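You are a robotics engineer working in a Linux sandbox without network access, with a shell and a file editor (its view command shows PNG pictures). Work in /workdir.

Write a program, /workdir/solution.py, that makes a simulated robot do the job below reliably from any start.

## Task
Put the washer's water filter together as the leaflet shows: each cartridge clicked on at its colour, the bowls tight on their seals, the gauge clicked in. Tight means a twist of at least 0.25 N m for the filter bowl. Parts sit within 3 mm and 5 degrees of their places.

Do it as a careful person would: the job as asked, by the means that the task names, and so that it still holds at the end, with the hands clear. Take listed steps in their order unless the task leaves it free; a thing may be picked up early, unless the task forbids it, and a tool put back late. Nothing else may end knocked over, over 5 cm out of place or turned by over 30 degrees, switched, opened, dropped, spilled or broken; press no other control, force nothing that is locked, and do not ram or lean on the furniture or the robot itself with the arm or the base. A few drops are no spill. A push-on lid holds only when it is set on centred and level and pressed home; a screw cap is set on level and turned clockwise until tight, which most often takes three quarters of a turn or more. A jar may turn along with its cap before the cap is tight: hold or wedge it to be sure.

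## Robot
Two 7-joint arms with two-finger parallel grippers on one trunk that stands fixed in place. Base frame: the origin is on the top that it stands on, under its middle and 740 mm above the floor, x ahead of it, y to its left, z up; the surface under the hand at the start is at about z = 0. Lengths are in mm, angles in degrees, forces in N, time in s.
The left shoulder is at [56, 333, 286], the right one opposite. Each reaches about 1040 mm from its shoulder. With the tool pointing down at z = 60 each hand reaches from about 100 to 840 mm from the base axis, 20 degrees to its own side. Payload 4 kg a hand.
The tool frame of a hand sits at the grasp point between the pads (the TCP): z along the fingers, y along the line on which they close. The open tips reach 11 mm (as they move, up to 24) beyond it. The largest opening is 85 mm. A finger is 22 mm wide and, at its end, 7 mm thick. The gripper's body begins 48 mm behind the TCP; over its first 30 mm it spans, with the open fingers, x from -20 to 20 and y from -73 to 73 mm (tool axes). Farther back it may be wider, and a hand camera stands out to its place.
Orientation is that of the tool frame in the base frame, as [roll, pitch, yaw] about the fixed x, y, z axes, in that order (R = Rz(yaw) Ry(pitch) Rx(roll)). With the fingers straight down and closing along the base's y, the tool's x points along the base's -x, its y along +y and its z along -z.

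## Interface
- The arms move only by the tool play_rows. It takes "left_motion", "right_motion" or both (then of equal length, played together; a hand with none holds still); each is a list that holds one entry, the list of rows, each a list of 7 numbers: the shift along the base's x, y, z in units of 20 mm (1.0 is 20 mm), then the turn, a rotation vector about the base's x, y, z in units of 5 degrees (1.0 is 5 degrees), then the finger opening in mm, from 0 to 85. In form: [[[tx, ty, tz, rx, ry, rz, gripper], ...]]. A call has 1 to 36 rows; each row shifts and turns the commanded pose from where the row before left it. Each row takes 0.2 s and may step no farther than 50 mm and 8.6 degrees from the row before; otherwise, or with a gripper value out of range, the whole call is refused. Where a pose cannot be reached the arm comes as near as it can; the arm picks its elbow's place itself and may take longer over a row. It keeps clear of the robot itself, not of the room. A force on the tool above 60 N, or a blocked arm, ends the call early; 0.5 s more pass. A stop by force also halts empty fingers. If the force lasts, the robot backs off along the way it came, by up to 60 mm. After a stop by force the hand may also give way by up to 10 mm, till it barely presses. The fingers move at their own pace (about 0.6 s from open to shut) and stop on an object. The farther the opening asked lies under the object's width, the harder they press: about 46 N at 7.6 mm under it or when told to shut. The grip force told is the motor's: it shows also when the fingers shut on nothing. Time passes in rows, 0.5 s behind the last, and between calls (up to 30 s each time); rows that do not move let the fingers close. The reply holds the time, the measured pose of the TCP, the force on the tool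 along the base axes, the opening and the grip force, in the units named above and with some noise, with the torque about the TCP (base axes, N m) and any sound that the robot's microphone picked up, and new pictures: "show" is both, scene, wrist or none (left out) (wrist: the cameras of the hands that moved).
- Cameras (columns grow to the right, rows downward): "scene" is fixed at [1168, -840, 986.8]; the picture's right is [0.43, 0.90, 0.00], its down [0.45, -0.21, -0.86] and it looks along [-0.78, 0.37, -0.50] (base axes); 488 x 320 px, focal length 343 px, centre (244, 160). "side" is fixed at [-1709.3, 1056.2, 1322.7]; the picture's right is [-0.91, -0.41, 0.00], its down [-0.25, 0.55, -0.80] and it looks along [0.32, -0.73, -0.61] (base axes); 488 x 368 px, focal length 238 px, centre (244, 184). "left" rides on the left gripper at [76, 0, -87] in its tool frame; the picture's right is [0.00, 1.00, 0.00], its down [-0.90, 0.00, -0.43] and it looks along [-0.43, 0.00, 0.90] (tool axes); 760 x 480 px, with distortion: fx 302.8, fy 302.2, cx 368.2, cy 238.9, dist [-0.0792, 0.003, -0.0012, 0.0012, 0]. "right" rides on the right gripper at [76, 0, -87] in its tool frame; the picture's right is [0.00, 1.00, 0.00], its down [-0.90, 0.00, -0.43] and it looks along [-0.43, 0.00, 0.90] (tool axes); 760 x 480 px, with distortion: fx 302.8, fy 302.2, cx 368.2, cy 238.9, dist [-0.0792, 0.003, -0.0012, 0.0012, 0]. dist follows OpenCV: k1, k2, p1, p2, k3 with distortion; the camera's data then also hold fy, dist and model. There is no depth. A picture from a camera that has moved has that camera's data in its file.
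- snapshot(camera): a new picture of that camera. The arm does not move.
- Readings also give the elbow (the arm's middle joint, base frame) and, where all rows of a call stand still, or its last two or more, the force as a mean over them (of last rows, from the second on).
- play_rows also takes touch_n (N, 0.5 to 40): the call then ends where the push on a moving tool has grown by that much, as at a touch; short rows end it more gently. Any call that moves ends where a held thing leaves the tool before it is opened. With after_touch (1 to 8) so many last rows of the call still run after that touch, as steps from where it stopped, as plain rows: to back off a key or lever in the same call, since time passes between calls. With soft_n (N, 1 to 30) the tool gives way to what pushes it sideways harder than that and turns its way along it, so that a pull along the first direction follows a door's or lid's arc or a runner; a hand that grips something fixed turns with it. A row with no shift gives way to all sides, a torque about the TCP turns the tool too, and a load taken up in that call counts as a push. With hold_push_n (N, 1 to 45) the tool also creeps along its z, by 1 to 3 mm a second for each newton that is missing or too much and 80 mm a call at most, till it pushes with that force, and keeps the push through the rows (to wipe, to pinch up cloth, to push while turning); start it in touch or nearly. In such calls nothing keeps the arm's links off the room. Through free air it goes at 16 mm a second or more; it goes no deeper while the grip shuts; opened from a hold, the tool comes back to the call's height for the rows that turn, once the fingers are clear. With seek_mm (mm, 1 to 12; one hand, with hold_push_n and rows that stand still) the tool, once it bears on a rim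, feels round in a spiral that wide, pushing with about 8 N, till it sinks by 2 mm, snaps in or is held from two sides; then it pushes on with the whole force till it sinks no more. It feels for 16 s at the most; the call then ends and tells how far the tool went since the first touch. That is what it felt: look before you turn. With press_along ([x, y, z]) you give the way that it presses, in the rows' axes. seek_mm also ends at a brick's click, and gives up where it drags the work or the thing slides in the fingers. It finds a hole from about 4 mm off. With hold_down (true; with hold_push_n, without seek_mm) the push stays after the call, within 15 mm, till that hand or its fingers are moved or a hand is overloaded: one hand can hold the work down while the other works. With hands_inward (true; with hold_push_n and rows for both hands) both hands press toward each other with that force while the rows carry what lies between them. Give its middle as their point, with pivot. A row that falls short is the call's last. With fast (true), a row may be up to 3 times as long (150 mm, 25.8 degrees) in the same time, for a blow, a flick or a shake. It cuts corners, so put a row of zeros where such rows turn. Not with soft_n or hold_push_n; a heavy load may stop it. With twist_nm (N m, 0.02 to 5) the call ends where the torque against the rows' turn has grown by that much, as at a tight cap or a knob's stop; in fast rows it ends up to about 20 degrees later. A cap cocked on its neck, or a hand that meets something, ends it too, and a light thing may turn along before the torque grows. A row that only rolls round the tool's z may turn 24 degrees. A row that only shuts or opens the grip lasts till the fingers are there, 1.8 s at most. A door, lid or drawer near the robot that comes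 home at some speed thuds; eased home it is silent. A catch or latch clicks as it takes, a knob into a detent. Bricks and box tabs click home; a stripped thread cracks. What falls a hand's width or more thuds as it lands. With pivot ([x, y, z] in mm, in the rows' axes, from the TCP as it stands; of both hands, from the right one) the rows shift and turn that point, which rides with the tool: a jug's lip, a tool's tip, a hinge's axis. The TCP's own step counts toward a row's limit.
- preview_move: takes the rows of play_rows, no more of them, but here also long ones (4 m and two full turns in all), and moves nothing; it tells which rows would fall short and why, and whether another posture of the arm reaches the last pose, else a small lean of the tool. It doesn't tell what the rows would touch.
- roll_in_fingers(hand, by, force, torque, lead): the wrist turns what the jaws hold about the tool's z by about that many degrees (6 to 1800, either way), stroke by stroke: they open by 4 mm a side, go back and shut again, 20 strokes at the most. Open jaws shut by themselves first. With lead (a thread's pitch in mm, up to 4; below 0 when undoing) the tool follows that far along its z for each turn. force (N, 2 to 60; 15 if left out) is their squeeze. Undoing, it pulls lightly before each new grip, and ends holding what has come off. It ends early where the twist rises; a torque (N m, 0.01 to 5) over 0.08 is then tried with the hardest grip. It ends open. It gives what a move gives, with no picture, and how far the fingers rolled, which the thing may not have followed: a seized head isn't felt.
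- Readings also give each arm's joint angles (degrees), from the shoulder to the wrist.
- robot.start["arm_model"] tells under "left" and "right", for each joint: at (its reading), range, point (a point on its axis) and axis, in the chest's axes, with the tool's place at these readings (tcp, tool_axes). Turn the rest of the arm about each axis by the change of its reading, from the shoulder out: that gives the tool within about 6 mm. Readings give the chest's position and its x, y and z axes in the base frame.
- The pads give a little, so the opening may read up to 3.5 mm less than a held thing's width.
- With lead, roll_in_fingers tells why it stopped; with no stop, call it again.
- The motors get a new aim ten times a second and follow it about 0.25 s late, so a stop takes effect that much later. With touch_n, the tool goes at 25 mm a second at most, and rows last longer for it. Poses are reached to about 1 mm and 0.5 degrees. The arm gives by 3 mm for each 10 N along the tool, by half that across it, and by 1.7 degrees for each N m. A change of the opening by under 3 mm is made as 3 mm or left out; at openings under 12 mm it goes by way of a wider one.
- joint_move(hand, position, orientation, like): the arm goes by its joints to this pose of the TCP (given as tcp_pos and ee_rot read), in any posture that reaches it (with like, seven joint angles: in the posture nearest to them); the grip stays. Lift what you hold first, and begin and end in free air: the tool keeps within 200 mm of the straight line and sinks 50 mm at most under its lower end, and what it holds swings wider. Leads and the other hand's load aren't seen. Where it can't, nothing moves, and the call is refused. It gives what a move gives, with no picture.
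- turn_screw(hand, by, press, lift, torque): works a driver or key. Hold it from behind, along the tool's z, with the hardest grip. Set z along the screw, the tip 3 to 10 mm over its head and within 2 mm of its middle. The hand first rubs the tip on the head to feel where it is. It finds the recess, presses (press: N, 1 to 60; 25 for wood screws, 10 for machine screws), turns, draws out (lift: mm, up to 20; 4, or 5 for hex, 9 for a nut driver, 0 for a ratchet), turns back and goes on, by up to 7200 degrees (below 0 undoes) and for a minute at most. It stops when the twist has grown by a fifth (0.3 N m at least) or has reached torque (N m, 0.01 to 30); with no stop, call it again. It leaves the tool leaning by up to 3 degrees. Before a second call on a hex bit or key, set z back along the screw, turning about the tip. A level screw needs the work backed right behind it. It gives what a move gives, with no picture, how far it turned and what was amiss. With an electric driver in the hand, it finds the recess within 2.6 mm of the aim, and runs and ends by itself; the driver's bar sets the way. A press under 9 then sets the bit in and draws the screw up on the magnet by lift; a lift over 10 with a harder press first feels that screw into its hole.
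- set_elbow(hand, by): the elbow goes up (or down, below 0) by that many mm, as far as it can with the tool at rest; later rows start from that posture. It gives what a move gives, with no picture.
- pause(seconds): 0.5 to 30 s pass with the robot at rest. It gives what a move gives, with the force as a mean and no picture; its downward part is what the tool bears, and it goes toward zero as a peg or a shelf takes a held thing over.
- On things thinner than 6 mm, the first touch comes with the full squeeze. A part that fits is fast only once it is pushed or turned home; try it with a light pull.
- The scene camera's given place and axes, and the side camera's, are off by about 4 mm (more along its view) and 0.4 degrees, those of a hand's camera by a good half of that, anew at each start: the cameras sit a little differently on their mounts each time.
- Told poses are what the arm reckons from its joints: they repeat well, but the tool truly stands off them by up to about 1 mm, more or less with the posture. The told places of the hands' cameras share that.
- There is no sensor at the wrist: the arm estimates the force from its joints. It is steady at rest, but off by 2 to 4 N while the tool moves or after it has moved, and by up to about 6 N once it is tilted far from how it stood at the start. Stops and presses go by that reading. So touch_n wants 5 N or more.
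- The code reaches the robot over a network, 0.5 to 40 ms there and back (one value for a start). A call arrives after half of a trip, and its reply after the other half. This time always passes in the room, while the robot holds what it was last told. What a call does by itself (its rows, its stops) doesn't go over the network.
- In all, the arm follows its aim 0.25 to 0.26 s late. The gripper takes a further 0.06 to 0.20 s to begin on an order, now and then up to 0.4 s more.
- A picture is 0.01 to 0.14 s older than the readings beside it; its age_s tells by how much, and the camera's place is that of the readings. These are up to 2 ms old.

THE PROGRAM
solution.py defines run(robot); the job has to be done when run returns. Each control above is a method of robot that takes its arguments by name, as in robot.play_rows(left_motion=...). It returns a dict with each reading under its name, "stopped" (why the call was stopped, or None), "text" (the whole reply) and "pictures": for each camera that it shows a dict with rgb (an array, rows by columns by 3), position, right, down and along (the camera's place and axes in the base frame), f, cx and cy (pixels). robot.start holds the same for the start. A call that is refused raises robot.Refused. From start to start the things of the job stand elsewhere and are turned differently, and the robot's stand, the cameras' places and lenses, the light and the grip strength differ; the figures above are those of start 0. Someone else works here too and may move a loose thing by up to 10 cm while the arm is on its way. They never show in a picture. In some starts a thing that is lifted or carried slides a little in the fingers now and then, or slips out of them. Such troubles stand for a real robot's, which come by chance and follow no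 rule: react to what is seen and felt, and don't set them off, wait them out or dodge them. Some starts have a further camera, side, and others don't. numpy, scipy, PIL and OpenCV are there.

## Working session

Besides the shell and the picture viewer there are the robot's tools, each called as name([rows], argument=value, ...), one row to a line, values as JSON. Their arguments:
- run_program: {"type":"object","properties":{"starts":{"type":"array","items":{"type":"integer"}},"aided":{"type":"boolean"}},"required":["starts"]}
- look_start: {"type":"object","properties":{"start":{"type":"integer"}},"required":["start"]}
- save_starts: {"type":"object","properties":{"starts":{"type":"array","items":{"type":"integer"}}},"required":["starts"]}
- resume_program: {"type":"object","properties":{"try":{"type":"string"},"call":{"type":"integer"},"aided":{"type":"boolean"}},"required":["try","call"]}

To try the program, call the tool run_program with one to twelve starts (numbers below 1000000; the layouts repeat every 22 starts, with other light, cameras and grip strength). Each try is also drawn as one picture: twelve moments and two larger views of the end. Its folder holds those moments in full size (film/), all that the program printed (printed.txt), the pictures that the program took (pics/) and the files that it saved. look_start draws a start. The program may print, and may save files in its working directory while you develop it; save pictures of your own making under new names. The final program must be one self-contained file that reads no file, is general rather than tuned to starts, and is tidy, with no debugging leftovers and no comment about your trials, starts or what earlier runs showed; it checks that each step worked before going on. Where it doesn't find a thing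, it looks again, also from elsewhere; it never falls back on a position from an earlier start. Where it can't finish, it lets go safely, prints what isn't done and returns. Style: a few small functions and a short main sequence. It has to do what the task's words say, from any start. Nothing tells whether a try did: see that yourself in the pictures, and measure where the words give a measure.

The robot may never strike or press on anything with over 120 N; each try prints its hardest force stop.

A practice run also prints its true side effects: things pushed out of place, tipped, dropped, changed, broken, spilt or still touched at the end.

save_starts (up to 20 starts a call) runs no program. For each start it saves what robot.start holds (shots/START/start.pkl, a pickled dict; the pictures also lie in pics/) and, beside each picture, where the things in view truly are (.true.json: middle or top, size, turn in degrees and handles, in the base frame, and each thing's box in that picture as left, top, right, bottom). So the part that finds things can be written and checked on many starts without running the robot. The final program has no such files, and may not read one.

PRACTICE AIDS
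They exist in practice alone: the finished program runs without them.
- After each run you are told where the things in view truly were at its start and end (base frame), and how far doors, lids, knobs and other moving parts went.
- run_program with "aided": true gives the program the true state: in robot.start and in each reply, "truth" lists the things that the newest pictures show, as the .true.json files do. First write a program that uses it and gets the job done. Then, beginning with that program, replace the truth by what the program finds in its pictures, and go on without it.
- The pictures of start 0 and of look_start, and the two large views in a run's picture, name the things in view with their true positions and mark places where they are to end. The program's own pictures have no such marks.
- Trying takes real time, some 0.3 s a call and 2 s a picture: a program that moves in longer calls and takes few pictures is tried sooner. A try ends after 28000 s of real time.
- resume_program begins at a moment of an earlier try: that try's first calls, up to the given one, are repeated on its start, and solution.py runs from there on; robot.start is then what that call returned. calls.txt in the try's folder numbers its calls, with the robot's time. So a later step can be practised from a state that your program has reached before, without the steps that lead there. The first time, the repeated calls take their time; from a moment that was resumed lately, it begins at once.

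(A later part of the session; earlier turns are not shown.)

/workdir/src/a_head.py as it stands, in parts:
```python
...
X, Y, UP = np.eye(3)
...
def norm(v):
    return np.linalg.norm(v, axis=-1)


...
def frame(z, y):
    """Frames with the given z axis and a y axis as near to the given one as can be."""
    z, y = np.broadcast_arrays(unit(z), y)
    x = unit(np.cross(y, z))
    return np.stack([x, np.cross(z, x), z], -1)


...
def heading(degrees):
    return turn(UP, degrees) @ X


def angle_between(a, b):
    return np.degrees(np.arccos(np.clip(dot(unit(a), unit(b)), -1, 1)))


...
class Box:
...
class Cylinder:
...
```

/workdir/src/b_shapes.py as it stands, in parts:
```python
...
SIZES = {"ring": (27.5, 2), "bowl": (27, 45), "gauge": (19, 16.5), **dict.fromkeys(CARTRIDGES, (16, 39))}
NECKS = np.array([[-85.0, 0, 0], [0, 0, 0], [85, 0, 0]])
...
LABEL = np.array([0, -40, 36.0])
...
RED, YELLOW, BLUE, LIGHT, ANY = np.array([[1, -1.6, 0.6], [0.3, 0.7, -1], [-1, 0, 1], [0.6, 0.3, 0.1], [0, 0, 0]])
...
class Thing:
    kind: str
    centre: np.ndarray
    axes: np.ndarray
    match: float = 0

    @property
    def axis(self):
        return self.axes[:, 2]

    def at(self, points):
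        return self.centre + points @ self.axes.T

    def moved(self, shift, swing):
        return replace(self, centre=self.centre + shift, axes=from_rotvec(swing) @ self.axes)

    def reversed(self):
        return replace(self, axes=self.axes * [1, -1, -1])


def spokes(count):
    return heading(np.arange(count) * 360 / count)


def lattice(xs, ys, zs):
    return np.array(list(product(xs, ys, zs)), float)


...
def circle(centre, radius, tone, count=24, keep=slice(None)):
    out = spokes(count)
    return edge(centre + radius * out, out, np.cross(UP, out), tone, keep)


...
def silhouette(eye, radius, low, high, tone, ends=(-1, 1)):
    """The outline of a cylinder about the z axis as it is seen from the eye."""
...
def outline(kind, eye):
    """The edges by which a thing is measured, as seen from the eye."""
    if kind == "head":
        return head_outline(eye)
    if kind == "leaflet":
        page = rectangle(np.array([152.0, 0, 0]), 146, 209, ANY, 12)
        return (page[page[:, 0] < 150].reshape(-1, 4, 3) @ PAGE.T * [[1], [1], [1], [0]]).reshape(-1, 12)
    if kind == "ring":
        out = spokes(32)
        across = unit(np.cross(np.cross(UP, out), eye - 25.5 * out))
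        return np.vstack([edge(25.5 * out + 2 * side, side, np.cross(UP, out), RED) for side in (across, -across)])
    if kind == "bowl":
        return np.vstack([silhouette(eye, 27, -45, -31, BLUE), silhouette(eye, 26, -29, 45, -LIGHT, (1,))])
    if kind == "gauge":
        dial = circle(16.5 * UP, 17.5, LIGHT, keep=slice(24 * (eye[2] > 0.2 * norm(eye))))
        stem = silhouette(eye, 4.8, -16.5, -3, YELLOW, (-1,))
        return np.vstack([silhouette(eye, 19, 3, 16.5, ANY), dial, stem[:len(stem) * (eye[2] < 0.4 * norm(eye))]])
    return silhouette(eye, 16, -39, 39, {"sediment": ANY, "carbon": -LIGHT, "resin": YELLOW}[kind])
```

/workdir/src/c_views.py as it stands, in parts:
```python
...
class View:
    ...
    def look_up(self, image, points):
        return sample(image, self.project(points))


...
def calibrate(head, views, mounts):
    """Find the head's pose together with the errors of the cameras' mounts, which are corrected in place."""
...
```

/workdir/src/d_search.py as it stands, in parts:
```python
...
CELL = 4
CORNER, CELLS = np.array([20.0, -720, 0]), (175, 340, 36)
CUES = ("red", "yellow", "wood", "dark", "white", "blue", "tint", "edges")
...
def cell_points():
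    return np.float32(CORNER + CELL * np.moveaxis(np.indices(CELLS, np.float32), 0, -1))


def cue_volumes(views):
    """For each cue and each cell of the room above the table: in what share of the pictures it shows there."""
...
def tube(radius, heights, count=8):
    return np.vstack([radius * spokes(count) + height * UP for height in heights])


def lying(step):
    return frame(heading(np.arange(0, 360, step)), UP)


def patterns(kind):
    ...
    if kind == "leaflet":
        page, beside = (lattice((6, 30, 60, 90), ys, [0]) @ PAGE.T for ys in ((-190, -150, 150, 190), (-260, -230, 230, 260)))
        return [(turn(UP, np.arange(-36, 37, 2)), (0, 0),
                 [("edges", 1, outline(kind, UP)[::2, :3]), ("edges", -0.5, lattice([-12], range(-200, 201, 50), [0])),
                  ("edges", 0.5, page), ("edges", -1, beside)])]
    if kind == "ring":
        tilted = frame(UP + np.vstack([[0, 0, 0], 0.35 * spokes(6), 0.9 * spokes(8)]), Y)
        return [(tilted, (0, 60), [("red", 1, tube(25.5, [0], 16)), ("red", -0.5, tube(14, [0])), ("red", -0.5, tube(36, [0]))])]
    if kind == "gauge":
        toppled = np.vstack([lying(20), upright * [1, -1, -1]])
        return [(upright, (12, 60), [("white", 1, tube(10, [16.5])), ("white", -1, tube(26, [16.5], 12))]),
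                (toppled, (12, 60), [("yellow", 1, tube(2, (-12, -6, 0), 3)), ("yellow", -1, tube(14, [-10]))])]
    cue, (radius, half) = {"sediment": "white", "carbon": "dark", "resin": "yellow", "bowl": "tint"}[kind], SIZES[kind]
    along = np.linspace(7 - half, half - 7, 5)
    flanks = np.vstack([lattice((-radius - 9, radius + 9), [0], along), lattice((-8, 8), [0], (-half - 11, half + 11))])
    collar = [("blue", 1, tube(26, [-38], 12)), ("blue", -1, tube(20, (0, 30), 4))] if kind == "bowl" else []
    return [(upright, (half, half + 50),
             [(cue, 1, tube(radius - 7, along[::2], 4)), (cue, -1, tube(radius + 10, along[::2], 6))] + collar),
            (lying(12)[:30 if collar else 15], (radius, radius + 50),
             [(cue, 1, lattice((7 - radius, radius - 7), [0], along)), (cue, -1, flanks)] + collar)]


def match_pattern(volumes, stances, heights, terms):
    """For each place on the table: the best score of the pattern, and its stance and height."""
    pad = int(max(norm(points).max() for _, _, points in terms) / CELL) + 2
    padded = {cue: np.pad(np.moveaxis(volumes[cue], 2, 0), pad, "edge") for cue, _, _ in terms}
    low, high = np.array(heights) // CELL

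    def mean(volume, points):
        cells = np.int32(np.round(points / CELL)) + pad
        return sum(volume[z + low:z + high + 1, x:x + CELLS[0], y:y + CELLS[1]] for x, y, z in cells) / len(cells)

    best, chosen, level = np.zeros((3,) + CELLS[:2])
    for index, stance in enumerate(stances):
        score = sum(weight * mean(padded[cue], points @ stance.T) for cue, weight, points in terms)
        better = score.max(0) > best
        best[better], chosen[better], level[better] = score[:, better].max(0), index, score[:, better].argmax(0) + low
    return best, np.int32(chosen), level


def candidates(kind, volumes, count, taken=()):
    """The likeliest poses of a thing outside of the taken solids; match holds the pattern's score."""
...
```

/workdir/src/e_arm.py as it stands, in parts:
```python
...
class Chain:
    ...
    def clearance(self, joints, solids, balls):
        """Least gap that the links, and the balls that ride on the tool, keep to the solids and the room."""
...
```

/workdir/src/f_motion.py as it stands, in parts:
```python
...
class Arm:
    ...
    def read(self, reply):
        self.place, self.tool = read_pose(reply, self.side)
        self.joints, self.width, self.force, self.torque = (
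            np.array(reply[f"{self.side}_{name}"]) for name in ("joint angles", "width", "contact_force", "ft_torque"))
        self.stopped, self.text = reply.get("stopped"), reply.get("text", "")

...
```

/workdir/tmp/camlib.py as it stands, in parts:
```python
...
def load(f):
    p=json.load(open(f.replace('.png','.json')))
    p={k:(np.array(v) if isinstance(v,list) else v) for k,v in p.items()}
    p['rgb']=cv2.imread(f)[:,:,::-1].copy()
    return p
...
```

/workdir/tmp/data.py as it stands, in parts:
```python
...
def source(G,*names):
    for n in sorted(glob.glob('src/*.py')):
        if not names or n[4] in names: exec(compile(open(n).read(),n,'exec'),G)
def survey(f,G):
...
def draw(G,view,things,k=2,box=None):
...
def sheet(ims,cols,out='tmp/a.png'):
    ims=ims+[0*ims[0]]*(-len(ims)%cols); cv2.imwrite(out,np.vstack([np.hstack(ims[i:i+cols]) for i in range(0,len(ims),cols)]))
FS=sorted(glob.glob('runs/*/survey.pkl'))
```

```bash
cd /workdir && cat > tmp/t8.py <<'E'
import sys; sys.path.insert(0,'tmp')
from data import *
G=globals(); source(G,*'abcde')
cal=pickle.load(open('tmp/cal.pkl','rb')); ims=[]
for i in (8,3):
    f=FS[i]; V,M,T=survey(f,G)
    for m,c in zip(M,cal[f][2]): m+=c
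    t=[t for t in T if 'gauge' in t['name']][0]; print(t); c=np.array(t['centre'])
    seeds=[Thing('gauge',c,np.eye(3))] if t['tilt']<30 else [Thing('gauge',c,a) for a in frame(heading(np.arange(0,360,20))*np.sin(np.radians(t['tilt']))+UP*np.cos(np.radians(t['tilt'])),UP)]
    fs=sorted([fit(s,V) for s in seeds],key=lambda b:-b.match); b=fs[0]; print(b.centre-c,b.axis.round(2).tolist(),[round(float(x.match),2) for x in fs])
    vs=sorted(V,key=lambda v:norm(v.eye-c)+1e3*(v.look_up(v.clear,b.at(tube(19,(-16,16)))).mean()<.9))[:6]
    ims+=[draw(G,v,[b],4,260) for v in vs]
sheet(ims,6)
E
python3 tmp/t8.py | cut -c1-360
```

```text
{'name': 'pressure gauge', 'centre': [169.0, -217.0, 19.0], 'size': [38.0, 38.0, 33.0], 'yaw': -90.0, 'tilt': 90, 'foot_top_z': [-8.0, 45.0]}
[ 0.6  0.7 -1. ] [-1.0, -0.0, -0.04] [0.79, 0.79, 0.75, 0.62, 0.6, 0.37, 0.37, 0.37, 0.34, 0.34, 0.33, 0.33, 0.31, 0.28, 0.28, 0.28, 0.26, 0.25]
{'name': 'pressure gauge', 'centre': [261.0, -257.0, 25.0], 'size': [38.0, 38.0, 33.0], 'yaw': -176.0, 'tilt': 0, 'foot_top_z': [8.0, 41.0]}
[-0.6 -0.1 -2.2] [0.02, 0.03, 1.0] [0.81]
```

View /workdir/tmp/a.png

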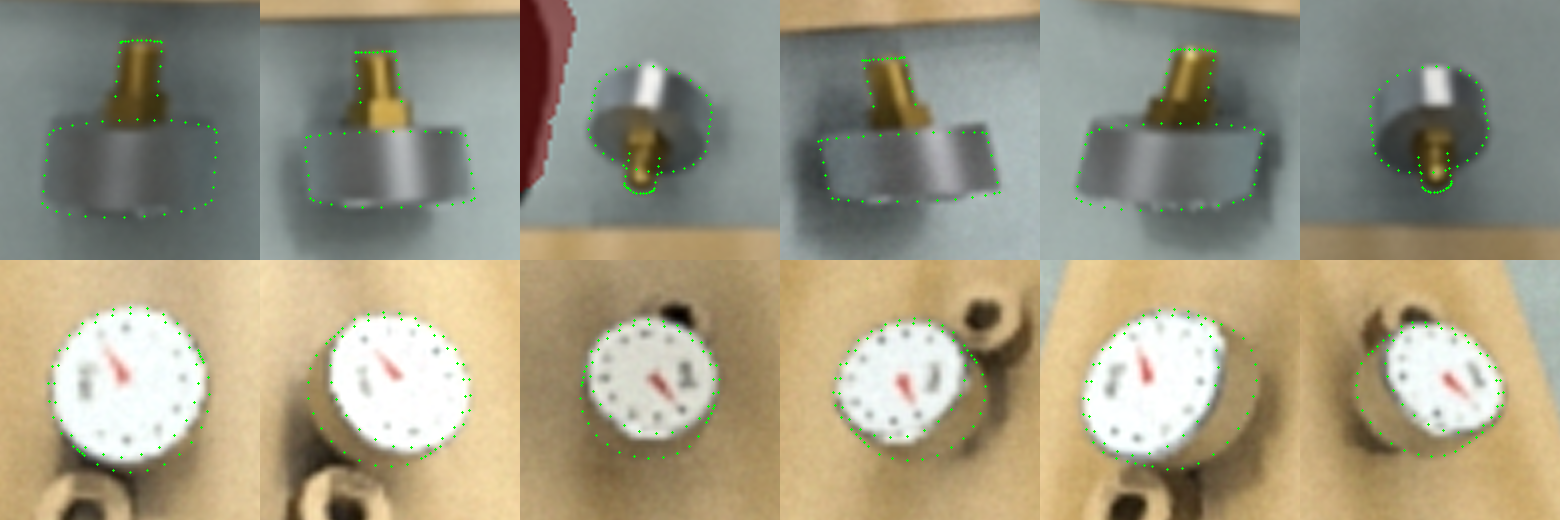

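```bash
cd /workdir && python3 - <<'E'
p='src/b_shapes.py'; s=open(p).read()
s=s.replace('circle(16.5 * UP, 17.5, LIGHT','circle(14.7 * UP, 17.6, LIGHT').replace('silhouette(eye, 19, 3, 16.5, ANY)','silhouette(eye, 19, 2.5, 14.7, ANY)')
s=s.replace('''    def reversed(self):
        return replace(self, axes=self.axes * [1, -1, -1])
''','''    def reversed(self):
        return replace(self, axes=self.axes * [1, -1, -1])

    def box(self, centre, half):
        return Box(self.at(np.array(centre, float)), self.axes, half)
''')
open(p,'w').write(s)
p='src/d_search.py'; s=open(p).read()
s=s.replace('np.array([20.0, -720, 0]), (175, 340, 36)','np.array([20.0, -760, 0]), (170, 356, 32)')
a=s.index('    if kind == "gauge":'); b=s.index('    cue, (radius')
s=s[:a]+'''    if kind == "gauge":
        leaning = frame(UP + 1.3 * spokes(12), UP)
        dial = [("white", 1, tube(10, [15])), ("white", -1, tube(26, [15], 12))]
        stem = [("yellow", 1, tube(2, (-12, -6, 0), 3)), ("yellow", -1, tube(14, (-10, 9))), ("tint", 0.3, tube(13, [9]))]
        return [(np.vstack([upright, leaning]), (12, 60), dial), (np.vstack([lying(20), upright * [1, -1, -1]]), (12, 60), stem)]
'''+s[b:]
s=s.replace('[("blue", 1, tube(26, [-38], 12)), ("blue", -1, tube(20, (0, 30), 4))]','[("blue", 0.5, tube(26, [-38], 12)), ("blue", -0.3, tube(20, (0, 30), 4))]')
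s+='''

def refine(thing, views, spread, tries):
    """Fit again from nearby poses, as one fit may stop at the wrong edges."""
    rng = np.random.default_rng(0)
    for jolt in rng.normal(size=(tries, 6)) * spread * 0.6:
        thing = max(thing, fit(thing.moved(jolt[:3], jolt[3:]), views, spread), key=lambda one: one.match)
    return thing


def search(kind, views, volumes, count=1, taken=(), spread=FREE):
    """The best distinct finds of a kind, judged by their colours and their outline together."""
    rough = [(guess.match, fit(guess, views, spread)) for guess in candidates(kind, volumes, count + 5, taken)]
    rough = sorted(rough, key=lambda pair: -pair[0] - pair[1].match)[:2 * count + 1]
    fine, found = [(score, refine(thing, views, spread, 6)) for score, thing in rough], []
    for _, thing in sorted(fine, key=lambda pair: -0.4 * pair[0] - pair[1].match):
        if all(norm(thing.centre - other.centre) > 30 for other in found):
            found.append(thing)
    return found[:count]


def mean_tone(points, views):
    """The log RGB of a patch in each picture that shows all of it."""
    return np.array([view.look_up(view.tones, points).mean(0) for view in views if view.look_up(view.clear, points).min() == 1])


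def label_order(head, views):
    """The kind of cartridge for each neck, by the colours of the labels: orange, white and black."""
    patches = [head.at(neck + LABEL + lattice(range(-24, 25, 4), (-4, 0, 4), [0])) for neck in NECKS]
    tones = np.array([np.median(mean_tone(patch, views), 0) for patch in patches])
    orange = (tones @ YELLOW).argmax()
    white = np.where(np.arange(3) == orange, -np.inf, tones @ LIGHT).argmax()
    return ["resin" if i == orange else "sediment" if i == white else "carbon" for i in range(3)]


def hole_shade(cartridge, views):
    """How much darker the middle of the end that goes down is than its rim, or None where no picture tells."""
    end = cartridge.at(-39 * UP)
    shades = []
    for view in views:
        if angle_between(view.eye - end, -cartridge.axis) < 68:
            rim, middle = (mean_tone(cartridge.at(tube(radius, [-39], 12)), [view]) for radius in (11.5, 2.5))
            if len(rim) and len(middle):
                shades.append((rim - middle)[0] @ LIGHT)
    return np.median(shades) if shades else None


def table_sides(volumes):
    """Where the table ends on the right and on the left."""
    lines, ys = volumes["edges"][20:-20, :, 0].mean(0), CORNER[1] + CELL * np.arange(CELLS[1])
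    return [ys[(lines * (side * ys > 420)).argmax()] for side in (-1, 1)]


def laundry(volumes, taken):
    """The heap of blue cloth on the table, as the widest drum that fits into it."""
    spots = cell_points()[:, :, 5]
    cloth = (volumes["blue"][:, :, 5] > 0.4) & (clearance(spots[..., None, :] + 40 * UP, 0, taken) > 10)
    room = CELL * ndimage.distance_transform_edt(np.pad(ndimage.binary_closing(cloth, iterations=2), 1))[1:-1, 1:-1]
    widest = np.unravel_index(room.argmax(), room.shape)
    return [Cylinder(spots[widest] * [1, 1, 0], UP, room.max(), 90)] if room.max() > 55 else []
'''
open(p,'w').write(s)
E
cat > tmp/t7.py <<'E'
import sys; sys.path.insert(0,'tmp')
from data import *
G=globals(); source(G,*'abcde')
NAME={'ring':'seal ring','bowl':'filter bowl','gauge':'pressure gauge','head':'filter head','leaflet':'filter leaflet'}
ims=[]; out={}
for f in [FS[int(a)] for a in sys.argv[1]]:
    V,M,T=survey(f,G); t0=time.time()
    def err(g):
        c=g.at(np.array({'leaflet':[99.5,0,133],'head':[0,-29.5,30]}.get(g.kind,[0,0,0.])))
        return f"{g.kind[:4]} {g.match:.2f}*{min(norm(c-t['centre']) for t in T if t['name']==NAME.get(g.kind,g.kind+' cartridge')):.0f}"
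    vol=cue_volumes(V); h=calibrate(search('head',V,vol,spread=FLAT)[0],V,M); vol=cue_volumes(V)
    l=search('leaflet',V,vol,spread=(8,40,1e-3,1e-3,1e-3,3))[0]; r,e=table_sides(vol)
    taken=[l.box((100,0,0),(98,210,270)),h.box((0,-8,0),(138,41,50)),Box(np.array([0,e+500,0.]),np.eye(3),(2000,500,500)),Box(np.array([0,r-500,0.]),np.eye(3),(2000,500,500))]+MAST+[Cylinder(np.array([56,y,0.]),UP,50,300) for y in(333,-333)]
    c=laundry(vol,taken); taken+=c
    P=[p for k,n in (('ring',3),('sediment',1),('carbon',1),('resin',1),('bowl',3),('gauge',1)) for p in search(k,V,vol,n,taken)]
    print(f[5:-11],' '.join(map(err,[h,l]+P)),r,e,[(x.centre[:2].tolist(),int(x.radius)) for x in c],''.join(k[0] for k in label_order(h,V)),round(time.time()-t0))
    sh=[]
    for p in P[3:6]:
        a,b=hole_shade(p,V),hole_shade(p.reversed(),V); sh.append(f"{p.kind[:4]} {p.axis[2]:.1f} "+'/'.join('-' if x is None else f'{x:.2f}' for x in(a,b)))
    print('      ',sh); out[f]=(h,l,P,r,e,c)
pickle.dump({f:([(t.kind,t.centre,t.axes) for t in [o[0],o[1]]+o[2]],o[3],o[4],[(x.centre,x.radius) for x in o[5]]) for f,o in out.items()},open('tmp/found.pkl','wb'))
E
python3 tmp/t7.py 0123456789
```

```text
011_start3 head 0.89*0 leaf 0.91*1 ring 0.99*1 ring 0.98*1 ring 0.97*1 sedi 0.88*2 carb 0.81*2 resi 0.92*1 bowl 0.69*3 bowl 0.74*1 bowl 0.76*1 gaug 0.77*1 -636.0 560.0 [([528.0, -384.0], 80)] scr 24
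       ['sedi 1.0 -/0.00', 'carb -0.0 0.39/-', 'resi 0.1 0.86/-0.02']
012_start1 head 0.89*1 leaf 0.95*0 ring 1.00*1 ring 1.00*1 ring 1.00*0 sedi 0.87*1 carb 0.88*1 resi 0.88*1 bowl 0.67*2 bowl 0.72*1 bowl 0.67*2 gaug 0.77*1 -732.0 460.0 [([556.0, -504.0], 96)] scr 24
       ['sedi -0.0 0.27/-0.01', 'carb -0.0 0.03/0.98', 'resi 1.0 -/0.00']
012_start2 head 0.89*0 leaf 0.85*15 ring 0.99*1 ring 0.99*1 ring 0.98*1 sedi 0.82*1 carb 0.85*1 resi 0.92*1 bowl 0.78*2 bowl 0.75*2 bowl 0.60*3 gaug 0.78*1 -632.0 564.0 [([548.0, -408.0], 110)] scr 24
       ['sedi -0.0 0.77/-', 'carb -0.0 -0.01/-', 'resi -0.0 0.66/-0.01']
012_start5 head 0.88*0 leaf 0.93*2 ring 1.00*1 ring 1.00*1 ring 1.00*0 sedi 0.89*1 carb 0.87*1 resi 0.94*0 bowl 0.71*2 bowl 0.72*2 bowl 0.72*1 gaug 0.77*1 -632.0 564.0 [([520.0, -400.0], 82)] scr 24
       ['sedi 1.0 -/0.00', 'carb -0.0 -0.16/-', 'resi -0.0 0.02/-']
012_start9 head 0.87*2 leaf 0.93*1 ring 1.00*1 ring 1.00*1 ring 0.96*1 sedi 0.90*1 carb 0.77*1 resi 0.85*1 bowl 0.77*1 bowl 0.79*1 bowl 0.77*2 gaug 0.81*2 -732.0 464.0 [([540.0, -508.0], 103)] scr 23
       ['sedi 0.1 -/0.69', 'carb -0.0 0.92/-', 'resi 0.0 -/-']
013_start10 head 0.89*1 leaf 0.66*15 ring 0.97*1 ring 0.93*1 ring 0.89*2 sedi 0.78*1 carb 0.86*1 resi 0.89*1 bowl 0.72*1 bowl 0.75*1 bowl 0.69*2 gaug 0.79*2 -632.0 568.0 [([532.0, -412.0], 94)] scr 24
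       ['sedi -0.0 0.71/-', 'carb 1.0 -/0.00', 'resi -0.0 0.92/0.03']
013_start22 head 0.88*1 leaf 0.93*1 ring 1.00*1 ring 0.99*1 ring 1.00*1 sedi 0.82*1 carb 0.98*1 resi 0.94*1 bowl 0.74*3 bowl 0.75*2 bowl 0.74*2 gaug 0.83*1 -680.0 512.0 [([544.0, -460.0], 104)] scr 24
       ['sedi 0.0 0.00/1.14', 'carb 0.0 -/0.28', 'resi 1.0 -/0.00']
013_start26 head 0.90*0 leaf 0.91*1 ring 0.99*1 ring 0.98*1 ring 0.94*1 sedi 0.91*1 carb 0.96*1 resi 0.89*1 bowl 0.80*1 bowl 0.71*1 bowl 0.48*74 gaug 0.77*1 -632.0 564.0 [([552.0, -412.0], 104)] scr 24
       ['sedi -0.0 0.00/0.72', 'carb 0.0 -/0.01', 'resi -0.0 -/-']
013_start30 head 0.89*0 leaf 0.96*0 ring 1.00*1 ring 0.99*1 ring 1.00*0 sedi 0.95*1 carb 0.94*1 resi 0.93*1 bowl 0.75*2 bowl 0.80*0 bowl 0.65*2 gaug 0.58*13 -580.0 612.0 [([548.0, -364.0], 108)] scr 24
       ['sedi -0.0 0.64/-', 'carb -0.0 -/-', 'resi -0.0 0.07/-']
013_start6 head 0.92*1 leaf 0.93*1 ring 1.00*0 ring 1.00*0 ring 1.00*0 sedi 0.89*1 carb 0.95*1 resi 0.90*1 bowl 0.75*2 bowl 0.71*2 bowl 0.69*1 gaug 0.77*0 -684.0 512.0 [([544.0, -452.0], 103)] scr 24
       ['sedi 0.0 0.51/0.04', 'carb -0.0 0.39/-', 'resi 0.0 0.44/-0.01']
```

```bash
cd /workdir && cat > tmp/t8.py <<'E'
import sys; sys.path.insert(0,'tmp')
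from data import *
G=globals(); source(G,*'abcde')
cal=pickle.load(open('tmp/cal.pkl','rb')); F=pickle.load(open('tmp/found.pkl','rb')); ims=[]
for i,kind,c in ((7,'bowl',[416,-342,27]),(8,'gauge',[169,-217,19])):
    f=FS[i]; V,M,T=survey(f,G); c=np.array(c)
    for m,k in zip(M,cal[f][2]): m+=k
    vol=cue_volumes(V); cs=candidates(kind,vol,40)
    for n,x in enumerate(cs):
        if norm(x.centre-c)<45: g=fit(x,V); print(n,x.centre-c,x.axis,round(x.match,2),'->',g.centre-c,g.axis,round(g.match,2))
    print([round(float(x.match),2) for x in cs[:12]],[round(float(x.match),2) for x in cs[40:52]])
    b=[Thing(*t) for t in F[f][0] if t[0]==kind][-1]
    vs=sorted(V,key=lambda v:norm(v.eye-c))[:5]
    ims+=[draw(G,v,[Thing(kind,c*1.,b.axes),b][::-1][:1],2,300) for v in vs]
sheet(ims,5)
E
python3 tmp/t8.py | cut -c1-360
```

```text
57 [ 12. -22.   5.] [-1.  0.  0.] 0.53 -> [  8.9 -19.9   5.4] [-1.  0. -0.] 0.21
[0.55, 0.51, 0.49, 0.49, 0.48, 0.47, 0.47, 0.46, 0.46, 0.46, 0.45, 0.44] [0.8, 0.8, 0.62, 0.61, 0.57, 0.57, 0.57, 0.57, 0.56, 0.56, 0.56, 0.56]
40 [ 3.  1. -7.] [-0. -0. -1.] 1.12 -> [  1.3   0.4 -12.5] [-0.2 -0.  -1. ] 0.58
[0.76, 0.76, 0.74, 0.68, 0.67, 0.61, 0.59, 0.58, 0.54, 0.54, 0.53, 0.52] [1.12, 0.99, 0.93, 0.9, 0.9, 0.9, 0.89, 0.87, 0.87, 0.71, 0.62, 0.45]
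```

View /workdir/tmp/a.png

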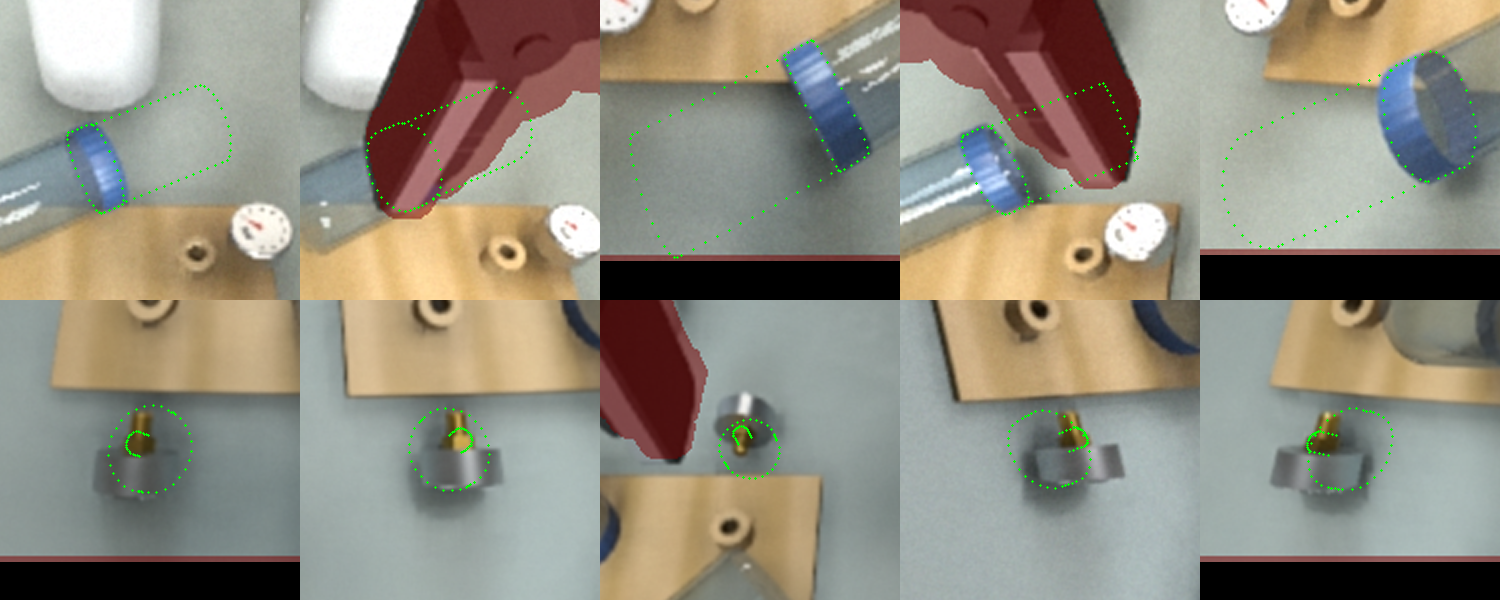

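```bash
cd /workdir && python3 - <<'E'
p='src/d_search.py'; s=open(p).read()
s=s.replace('''return [(np.vstack([upright, leaning]), (12, 60), dial), (np.vstack([lying(20), upright * [1, -1, -1]]), (12, 60), stem)]''',
'''return [(np.vstack([upright, leaning]), (12, 60), dial), (lying(20), (16, 60), stem), (upright * [1, -1, -1], (16, 28), stem)]''')
a=s.index('    collar = [("blue"'); b=s.index('def match_pattern')
s=s[:a]+'''    body = [(cue, 1, lattice((7 - radius, radius - 7), [0], along)), (cue, -1, flanks)]
    standing = (upright, (half, half + 50), [(cue, 1, tube(radius - 7, along[::2], 4)), (cue, -1, tube(radius + 10, along[::2], 6))])
    if kind != "bowl":
        return [standing, (lying(12)[:15], (radius, radius + 50), body)]
    collar = [("blue", 1, tube(26, [-38], 12)), ("blue", -0.5, tube(24, (-58, -18), 6))]
    return [standing] + [(lying(12), (24, 76), collar + [(cue, share * weight, points) for _, weight, points in body])
                         for share in (0.3, 1.5)]


'''+s[b:]
a=s.index('def search'); b=s.index('def mean_tone')
s=s[:a]+'''def search(kind, views, volumes, count=1, taken=(), spread=FREE):
    """The best distinct finds of a kind, judged by their colours and their outline together."""
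    def merit(score, thing):
        return thing.match + 0.2 * score + (kind in SIZES) * min(thing.centre[2] - thing.drop + 3, 0) / 20

    rough = [(guess.match, fit(guess, views, spread)) for guess in candidates(kind, volumes, count + 5, taken)]
    rough = sorted(rough, key=lambda pair: -merit(*pair))[:3 * count + 1]
    fine, found = [(score, refine(thing, views, spread, 5)) for score, thing in rough], []
    for _, thing in sorted(fine, key=lambda pair: -merit(*pair)):
        if all(norm(thing.centre - other.centre) > 30 and norm(thing.foot - other.foot) > 25 for other in found):
            found.append(thing)
        if len(found) == count:
            break
    return found


'''+s[b:]
s=s.replace('''    end = cartridge.at(-39 * UP)
    shades = []''','''    shades = []''').replace("view.eye - end, -cartridge","view.eye - cartridge.foot, -cartridge")
s=s.replace("+ (kind in SIZES) * min(thing.centre[2] - thing.drop + 3, 0) / 20","+ (min(thing.lowest + 4, 0) / 20 if kind in SIZES else 0)")
open(p,'w').write(s)
p='src/b_shapes.py'; s=open(p).read()
s=s.replace('''    def at(self, points):''','''    @property
    def foot(self):
        """The middle of the end that goes onto the head."""
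        return self.centre - SIZES[self.kind][1] * self.axis

    @property
    def lowest(self):
        radius, half = SIZES[self.kind]
        rims = [(4.8, -half), (radius, 2.5), (radius, 14.7)] if self.kind == "gauge" else [(radius, -half), (radius, half)]
        return self.centre[2] + min(along * self.axis[2] - out * norm(self.axis[:2]) for out, along in rims)

    def at(self, points):''')
open(p,'w').write(s)
E
python3 tmp/t7.py 0123456789 | grep -v '^    ' | sed 's/ring[^s]*sedi/sedi/'
```

```text
011_start3 head 0.89*0 leaf 0.89*6 sedi 0.88*1 carb 0.81*2 resi 0.92*1 bowl 0.68*3 bowl 0.76*1 bowl 0.74*1 gaug 0.77*1 -636.0 560.0 [([528.0, -384.0], 80)] scr 26
012_start1 head 0.89*1 leaf 0.95*0 sedi 0.87*1 carb 0.88*1 resi 0.88*1 bowl 0.67*2 bowl 0.72*1 bowl 0.66*2 gaug 0.77*1 -732.0 460.0 [([556.0, -504.0], 96)] scr 25
012_start2 head 0.89*0 leaf 0.85*15 sedi 0.82*1 carb 0.85*1 resi 0.92*1 bowl 0.78*2 bowl 0.75*2 bowl 0.60*3 gaug 0.78*1 -632.0 564.0 [([548.0, -408.0], 110)] scr 26
012_start5 head 0.88*0 leaf 0.93*2 sedi 0.89*1 carb 0.87*1 resi 0.94*0 bowl 0.71*2 bowl 0.72*2 bowl 0.72*1 gaug 0.77*1 -632.0 564.0 [([520.0, -400.0], 82)] scr 25
012_start9 head 0.87*2 leaf 0.93*1 sedi 0.90*1 carb 0.77*1 resi 0.85*1 bowl 0.76*1 bowl 0.79*1 bowl 0.76*2 gaug 0.81*2 -732.0 464.0 [([540.0, -508.0], 103)] scr 25
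013_start10 head 0.89*1 leaf 0.66*15 sedi 0.77*1 carb 0.86*1 resi 0.89*1 bowl 0.73*1 bowl 0.69*2 bowl 0.76*1 gaug 0.80*2 -632.0 568.0 [([532.0, -412.0], 94)] scr 25
013_start22 head 0.88*1 leaf 0.93*1 sedi 0.81*1 carb 0.98*1 resi 0.94*1 bowl 0.74*3 bowl 0.75*2 bowl 0.73*2 gaug 0.82*1 -680.0 512.0 [([544.0, -460.0], 104)] scr 25
013_start26 head 0.90*0 leaf 0.91*1 sedi 0.91*1 carb 0.96*1 resi 0.89*1 bowl 0.79*1 bowl 0.71*1 bowl 0.57*2 gaug 0.77*1 -632.0 564.0 [([552.0, -412.0], 104)] scr 25
013_start30 head 0.89*0 leaf 0.96*0 sedi 0.94*1 carb 0.94*1 resi 0.93*1 bowl 0.75*2 bowl 0.80*0 bowl 0.65*2 gaug 0.54*546 -580.0 612.0 [([548.0, -364.0], 108)] scr 25
013_start6 head 0.92*1 leaf 0.93*1 sedi 0.89*1 carb 0.95*1 resi 0.90*1 bowl 0.75*2 bowl 0.71*1 bowl 0.68*1 gaug 0.77*0 -684.0 512.0 [([544.0, -452.0], 103)] scr 25
```

```bash
cd /workdir && python3 - <<'E'
p='src/d_search.py'; s=open(p).read()
s=s.replace('''return [(np.vstack([upright, leaning]), (12, 60), dial), (lying(20), (16, 60), stem), (upright * [1, -1, -1], (16, 28), stem)]''',
'''return [(np.vstack([upright, leaning]), (12, 60), dial), (upright * [1, -1, -1], (16, 28), stem),
                *((stances, (16, 56), stem) for stances in np.split(lying(15), 4))]''')
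open(p,'w').write(s)
E
cat > tmp/t8.py <<'E'
import sys; sys.path.insert(0,'tmp')
from data import *
G=globals(); source(G,*'abcde')
cal=pickle.load(open('tmp/cal.pkl','rb')); F=pickle.load(open('tmp/found.pkl','rb')); ims=[]
for i,kind,c in ((8,'gauge',[169,-217,19]),):
    f=FS[i]; V,M,T=survey(f,G); c=np.array(c)
    for m,k in zip(M,cal[f][2]): m+=k
    vol=cue_volumes(V); cs=candidates(kind,vol,20)
    for n,x in enumerate(cs):
        if norm(x.centre-c)<45: g=fit(x,V); print(n,x.centre-c,x.axis,round(x.match,2),'->',g.centre-c,g.axis,round(g.match,2))
    print([(x.centre.tolist(),round(float(x.match),2)) for x in cs[40:52]])
E
python3 tmp/t8.py | cut -c1-660; python3 tmp/t7.py 8
```

```text
20 [ 7.  1. -3.] [-0. -0. -1.] 0.95 -> [  6.1   0.5 -12.2] [ 0.1 -0.  -1. ] 0.54
40 [15.  1. -3.] [1. 0. 0.] 1.04 -> [16.6  1.2 -0.6] [1.  0.1 0. ] 0.31
61 [ 3.  5. -3.] [-0.9  0.5  0. ] 0.98 -> [-0.4  5.6 -1. ] [-0.9  0.4 -0. ] 0.57
80 [ 3. -3.  1.] [-0.7 -0.7  0. ] 1.0 -> [ 2.5 -7.8  1.9] [-0.7 -0.7  0.1] 0.51
101 [11. -3. -3.] [ 0.7 -0.7  0. ] 0.96 -> [12.1 -8.1  0.3] [ 0.6 -0.8  0. ] 0.38
[([184.0, -216.0, 16.0], 1.04), ([408.0, 116.0, 24.0], 0.97), ([380.0, 76.0, 36.0], 0.9), ([232.0, 44.0, 20.0], 0.87), ([408.0, 192.0, 16.0], 0.85), ([348.0, 76.0, 36.0], 0.83), ([144.0, 120.0, 28.0], 0.79), ([400.0, 268.0, 16.0], 0.75), ([416.0, 224.0, 20.0], 0.71), ([420.0, 264.0, 20.0], 0.69), ([500.0, -152.0, 52.0], 0.57), ([388.0, 220.0, 16.0], 0.57)]
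013_start30 head 0.89*0 leaf 0.96*0 ring 1.00*1 ring 1.00*0 ring 0.99*1 sedi 0.94*1 carb 0.94*1 resi 0.93*1 bowl 0.75*2 bowl 0.80*0 bowl 0.65*2 gaug 0.84*1 -580.0 612.0 [([548.0, -364.0], 108)] scr 29
       ['sedi -0.0 0.65/-', 'carb -0.0 -/-', 'resi -0.0 0.07/-']
```

```bash
cd /workdir && sed -i 's/np.split(lying(15), 4)/np.split(lying(15), 8)/' src/d_search.py
ls runs; cut -c1-330 runs/009_start25/printed.txt | head -48
```

```text
002_start0
003_start3
004_start3
005_start3
006_start3
007_start25
008_start25
009_start25
010_start25
011_start3
012_start0
012_start1
012_start10
012_start2
012_start4
012_start5
012_start6
012_start7
012_start8
012_start9
013_start10
013_start22
013_start26
013_start29
013_start30
013_start6
014_start29
015_start29
stay right t 108.7 p [191.3, 23.2, 129.8] [179.7, 0.2, -49.8] F [0.5, 0.6, 0.1] T [-0.03, 0.13, 0.05] w 66.0 0.1 q [78.4, 23.4, 12.3, 114.8, -7.7, 42.7, -111.2] stop None []
roll 200 right t 112.1 p [192.2, 22.6, 126.0] [179.9, 0.1, 150.0] F [-0.5, 0.3, -1.3] T [-0.13, -0.11, 0.13] w 66.0 0.1 q [36.3, 32.0, -46.6, 113.8, 31.6, 47.5, 49.3] stop None []
stay right t 113.8 p [192.1, 22.3, 126.1] [180.0, 0.1, 150.2] F [-0.4, 0.1, -1.4] T [-0.11, -0.09, 0.12] w 53.0 43.6 q [36.3, 31.9, -46.6, 113.8, 31.6, 47.6, 49.4] stop None []
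roll -100 right t 117.0 p [191.0, 22.3, 125.2] [179.9, 0.1, 50.2] F [-2.3, -1.1, 7.9] T [-0.12, -0.05, 0.21] w 53.0 43.4 q [55.4, 25.2, -18.8, 114.5, 11.8, 42.2, -31.1] stop None []
TRUTH [('filter head', [269.0, -24.0, 30.0], 0, -12.0), ('filter bowl', [192.0, 23.0, 89.0], 0, 65.0)]
roll -100 right t 120.1 p [191.1, 23.5, 124.7] [179.9, 0.1, -49.8] F [-2.1, -0.4, 7.6] T [-0.16, 0.1, 0.28] w 53.0 43.4 q [75.7, 23.8, 8.4, 115.2, -5.4, 41.4, -113.7] stop None []
TRUTH [('filter head', [269.0, -24.0, 30.0], 0, -12.0), ('filter bowl', [192.0, 23.0, 88.0], 0, -35.0)]
stay right t 122.1 p [191.1, 23.5, 124.7] [179.9, 0.1, -49.9] F [0.3, 0.3, -1.4] T [-0.01, 0.09, 0.27] w 66.0 0.2 q [75.7, 23.8, 8.4, 115.2, -5.4, 41.4, -113.8] stop None []
roll 200 right t 125.6 p [192.8, 22.1, 120.5] [-179.9, 0.1, 150.1] F [1.5, 1.0, -2.0] T [-0.23, 0.15, 0.02] w 66.0 0.0 q [36.0, 33.0, -47.1, 114.0, 32.9, 47.3, 48.2] stop None []
stay right t 127.4 p [192.4, 22.5, 120.5] [-179.9, -0.1, 150.1] F [-0.1, 2.5, -2.2] T [-0.37, 0.0, 0.16] w 54.1 43.8 q [36.0, 33.0, -47.2, 114.1, 32.9, 47.2, 48.2] stop None []
roll -100 right t 130.5 p [191.1, 22.3, 119.5] [-180.0, -0.1, 50.2] F [-0.9, -0.2, 5.1] T [-0.27, 0.12, 0.14] w 54.1 43.1 q [55.1, 25.8, -19.1, 115.0, 12.5, 41.0, -31.8] stop None []
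TRUTH [('filter head', [269.0, -24.0, 30.0], 0, -12.0), ('filter bowl', [192.0, 23.0, 87.0], 0, -135.0)]
roll -100 right t 133.6 p [191.0, 23.8, 118.9] [180.0, 0.0, -49.9] F [-2.2, -0.6, 6.7] T [-0.09, 0.02, 0.1] w 54.1 43.4 q [76.1, 24.4, 8.7, 115.6, -5.6, 40.3, -113.7] stop None []
TRUTH [('filter head', [269.0, -24.0, 30.0], 0, -12.0), ('filter bowl', [192.0, 23.0, 87.0], 0, 125.0)]
stay right t 135.4 p [191.0, 23.8, 119.0] [-179.9, 0.0, -50.0] F [-0.2, -0.7, -1.8] T [0.22, 0.04, 0.14] w 66.0 0.0 q [76.1, 24.4, 8.8, 115.7, -5.6, 40.3, -113.8] stop None []
roll 200 right t 138.8 p [192.4, 22.1, 114.8] [179.9, 0.2, 150.4] F [-0.7, -0.3, -0.2] T [-0.07, -0.02, 0.11] w 66.0 0.0 q [36.2, 33.7, -47.2, 114.6, 34.4, 46.5, 47.0] stop None []
stay right t 140.6 p [192.3, 22.2, 114.8] [179.9, 0.2, 150.1] F [-0.3, -2.8, 4.4] T [0.24, 0.23, 0.23] w 54.1 43.5 q [36.3, 33.7, -47.1, 114.6, 34.3, 46.5, 46.8] stop None []
roll -100 right t 143.7 p [191.0, 21.8, 114.1] [179.8, 0.1, 50.1] F [-2.6, -3.5, 5.5] T [0.01, -0.14, -0.1] w 54.1 43.7 q [55.3, 26.6, -19.1, 115.3, 13.2, 40.4, -32.5] stop None []
TRUTH [('filter head', [269.0, -24.0, 30.0], 0, -12.0), ('filter bowl', [192.0, 22.0, 86.0], 0, 24.0)]
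roll -100 right t 147.4 p [191.2, 22.3, 113.5] [179.8, 0.3, -34.3] F [-0.1, -2.7, 0.7] T [-0.02, 0.12, -0.35] w 54.1 43.0 q [72.4, 25.0, 4.4, 115.9, -3.4, 39.3, -100.2] stop stopped in row 7 (right hand): the torque grew by the amount asked; the commanded pose is now the measured one ['stopped in row 7 (right hand): the torque g
TRUTH [('filter head', [269.0, -24.0, 30.0], 0, -12.0), ('filter bowl', [192.0, 22.0, 85.0], 0, -59.0)]
stay right t 148.6 p [191.2, 22.2, 113.5] [179.8, 0.2, -33.8] F [-0.6, -2.5, -1.1] T [-0.02, -0.11, 0.07] w 54.1 43.4 q [72.4, 25.0, 4.3, 116.0, -3.2, 39.3, -99.8] stop None []
roll -3 right t 149.7 p [191.1, 22.3, 113.4] [179.9, 0.1, -35.1] F [-0.8, -7.1, 16.5] T [-0.11, -0.04, 0.78] w 54.1 43.4 q [72.8, 25.0, 4.7, 116.0, -3.4, 39.2, -101.0] stop None []
stay right t 150.8 p [191.1, 22.3, 113.4] [179.9, 0.1, -35.4] F [-1.5, -6.7, 16.4] T [-0.12, 0.0, 0.74] w 54.1 43.8 q [72.9, 25.0, 4.8, 116.0, -3.4, 39.2, -101.3] stop None []
TRUTH [('filter head', [269.0, -24.0, 30.0], 0, -12.0), ('filter bowl', [192.0, 22.0, 85.0], 0, -59.0)]
roll -3 right t 152.0 p [191.0, 22.4, 113.0] [180.0, 0.0, -37.9] F [-0.7, -7.0, 14.6] T [-0.05, -0.04, 0.87] w 53.7 42.7 q [73.7, 25.0, 5.6, 116.1, -3.7, 39.1, -103.5] stop None []
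stay right t 153.1 p [191.0, 22.4, 113.0] [179.9, -0.1, -38.2] F [-0.9, -6.8, 14.7] T [-0.07, 0.02, 0.85] w 53.7 42.4 q [73.8, 25.0, 5.7, 116.0, -3.8, 39.2, -103.8] stop None []
TRUTH [('filter head', [269.0, -24.0, 30.0], 0, -12.0), ('filter bowl', [192.0, 22.0, 85.0], 0, -60.0)]
roll -3 right t 154.3 p [190.8, 22.7, 112.4] [-180.0, 0.1, -41.0] F [-0.5, -4.9, 13.0] T [-0.01, -0.11, 0.7] w 53.7 41.1 q [74.2, 25.0, 6.4, 116.2, -4.5, 38.9, -105.9] stop None []
stay right t 155.4 p [190.8, 22.7, 112.4] [-180.0, 0.1, -41.3] F [-0.5, -4.9, 12.7] T [0.04, 0.03, 0.55] w 53.7 41.2 q [74.2, 25.0, 6.5, 116.2, -4.6, 38.9, -106.1] stop None []
TRUTH [('filter head', [269.0, -24.0, 30.0], 0, -12.0), ('filter bowl', [192.0, 22.0, 85.0], 0, -60.0)]
roll -3 right t 156.6 p [190.7, 22.8, 111.9] [-180.0, 0.3, -44.1] F [-0.9, -5.0, 16.3] T [-0.05, 0.04, 0.81] w 53.0 38.8 q [74.6, 25.1, 7.2, 116.3, -5.3, 38.8, -108.1] stop None []
stay right t 157.7 p [190.6, 22.8, 111.7] [-180.0, 0.4, -44.6] F [-0.9, -4.7, 13.4] T [0.17, 0.14, 0.71] w 52.7 38.3 q [74.6, 25.1, 7.2, 116.4, -5.5, 38.7, -108.4] stop None []
TRUTH [('filter head', [269.0, -24.0, 30.0], 0, -12.0), ('filter bowl', [192.0, 22.0, 85.0], 0, -60.0)]
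stay right t 159.5 p [190.5, 22.3, 111.6] [-180.0, 0.4, -44.6] F [-0.4, 0.3, -0.2] T [-0.01, 0.05, 0.13] w 66.0 0.1 q [74.7, 25.0, 7.3, 116.5, -5.4, 38.6, -108.4] stop None []
go [190.5  22.3 191.6] right t 160.8 p [190.4, 23.5, 186.1] [-180.0, 0.4, -45.4] F [-0.2, 0.6, 0.0] T [-0.2, -0.02, 0.17] w 66.0 0.1 q [75.9, 17.4, 8.5, 110.3, -3.6, 52.4, -111.1] stop None []
TRUTH [('filter head', [269.0, -25.0, 30.0], 0, -12.0), ('seal ring', [257.0, 332.0, 19.0], 0, -86.0), ('seal ring', [262.0, 260.0, 19.0], 0, -86.0), ('seal ring', [192.0, 22.0, 38.0], 0, -104.0), ('sediment cartridge', [192.0, 22.0, 75.0], 0, -68.0), ('filter bowl', [192.0, 22.0, 85.0], 0, -60.0), ('carbon cartridge', [375.0, 3
```

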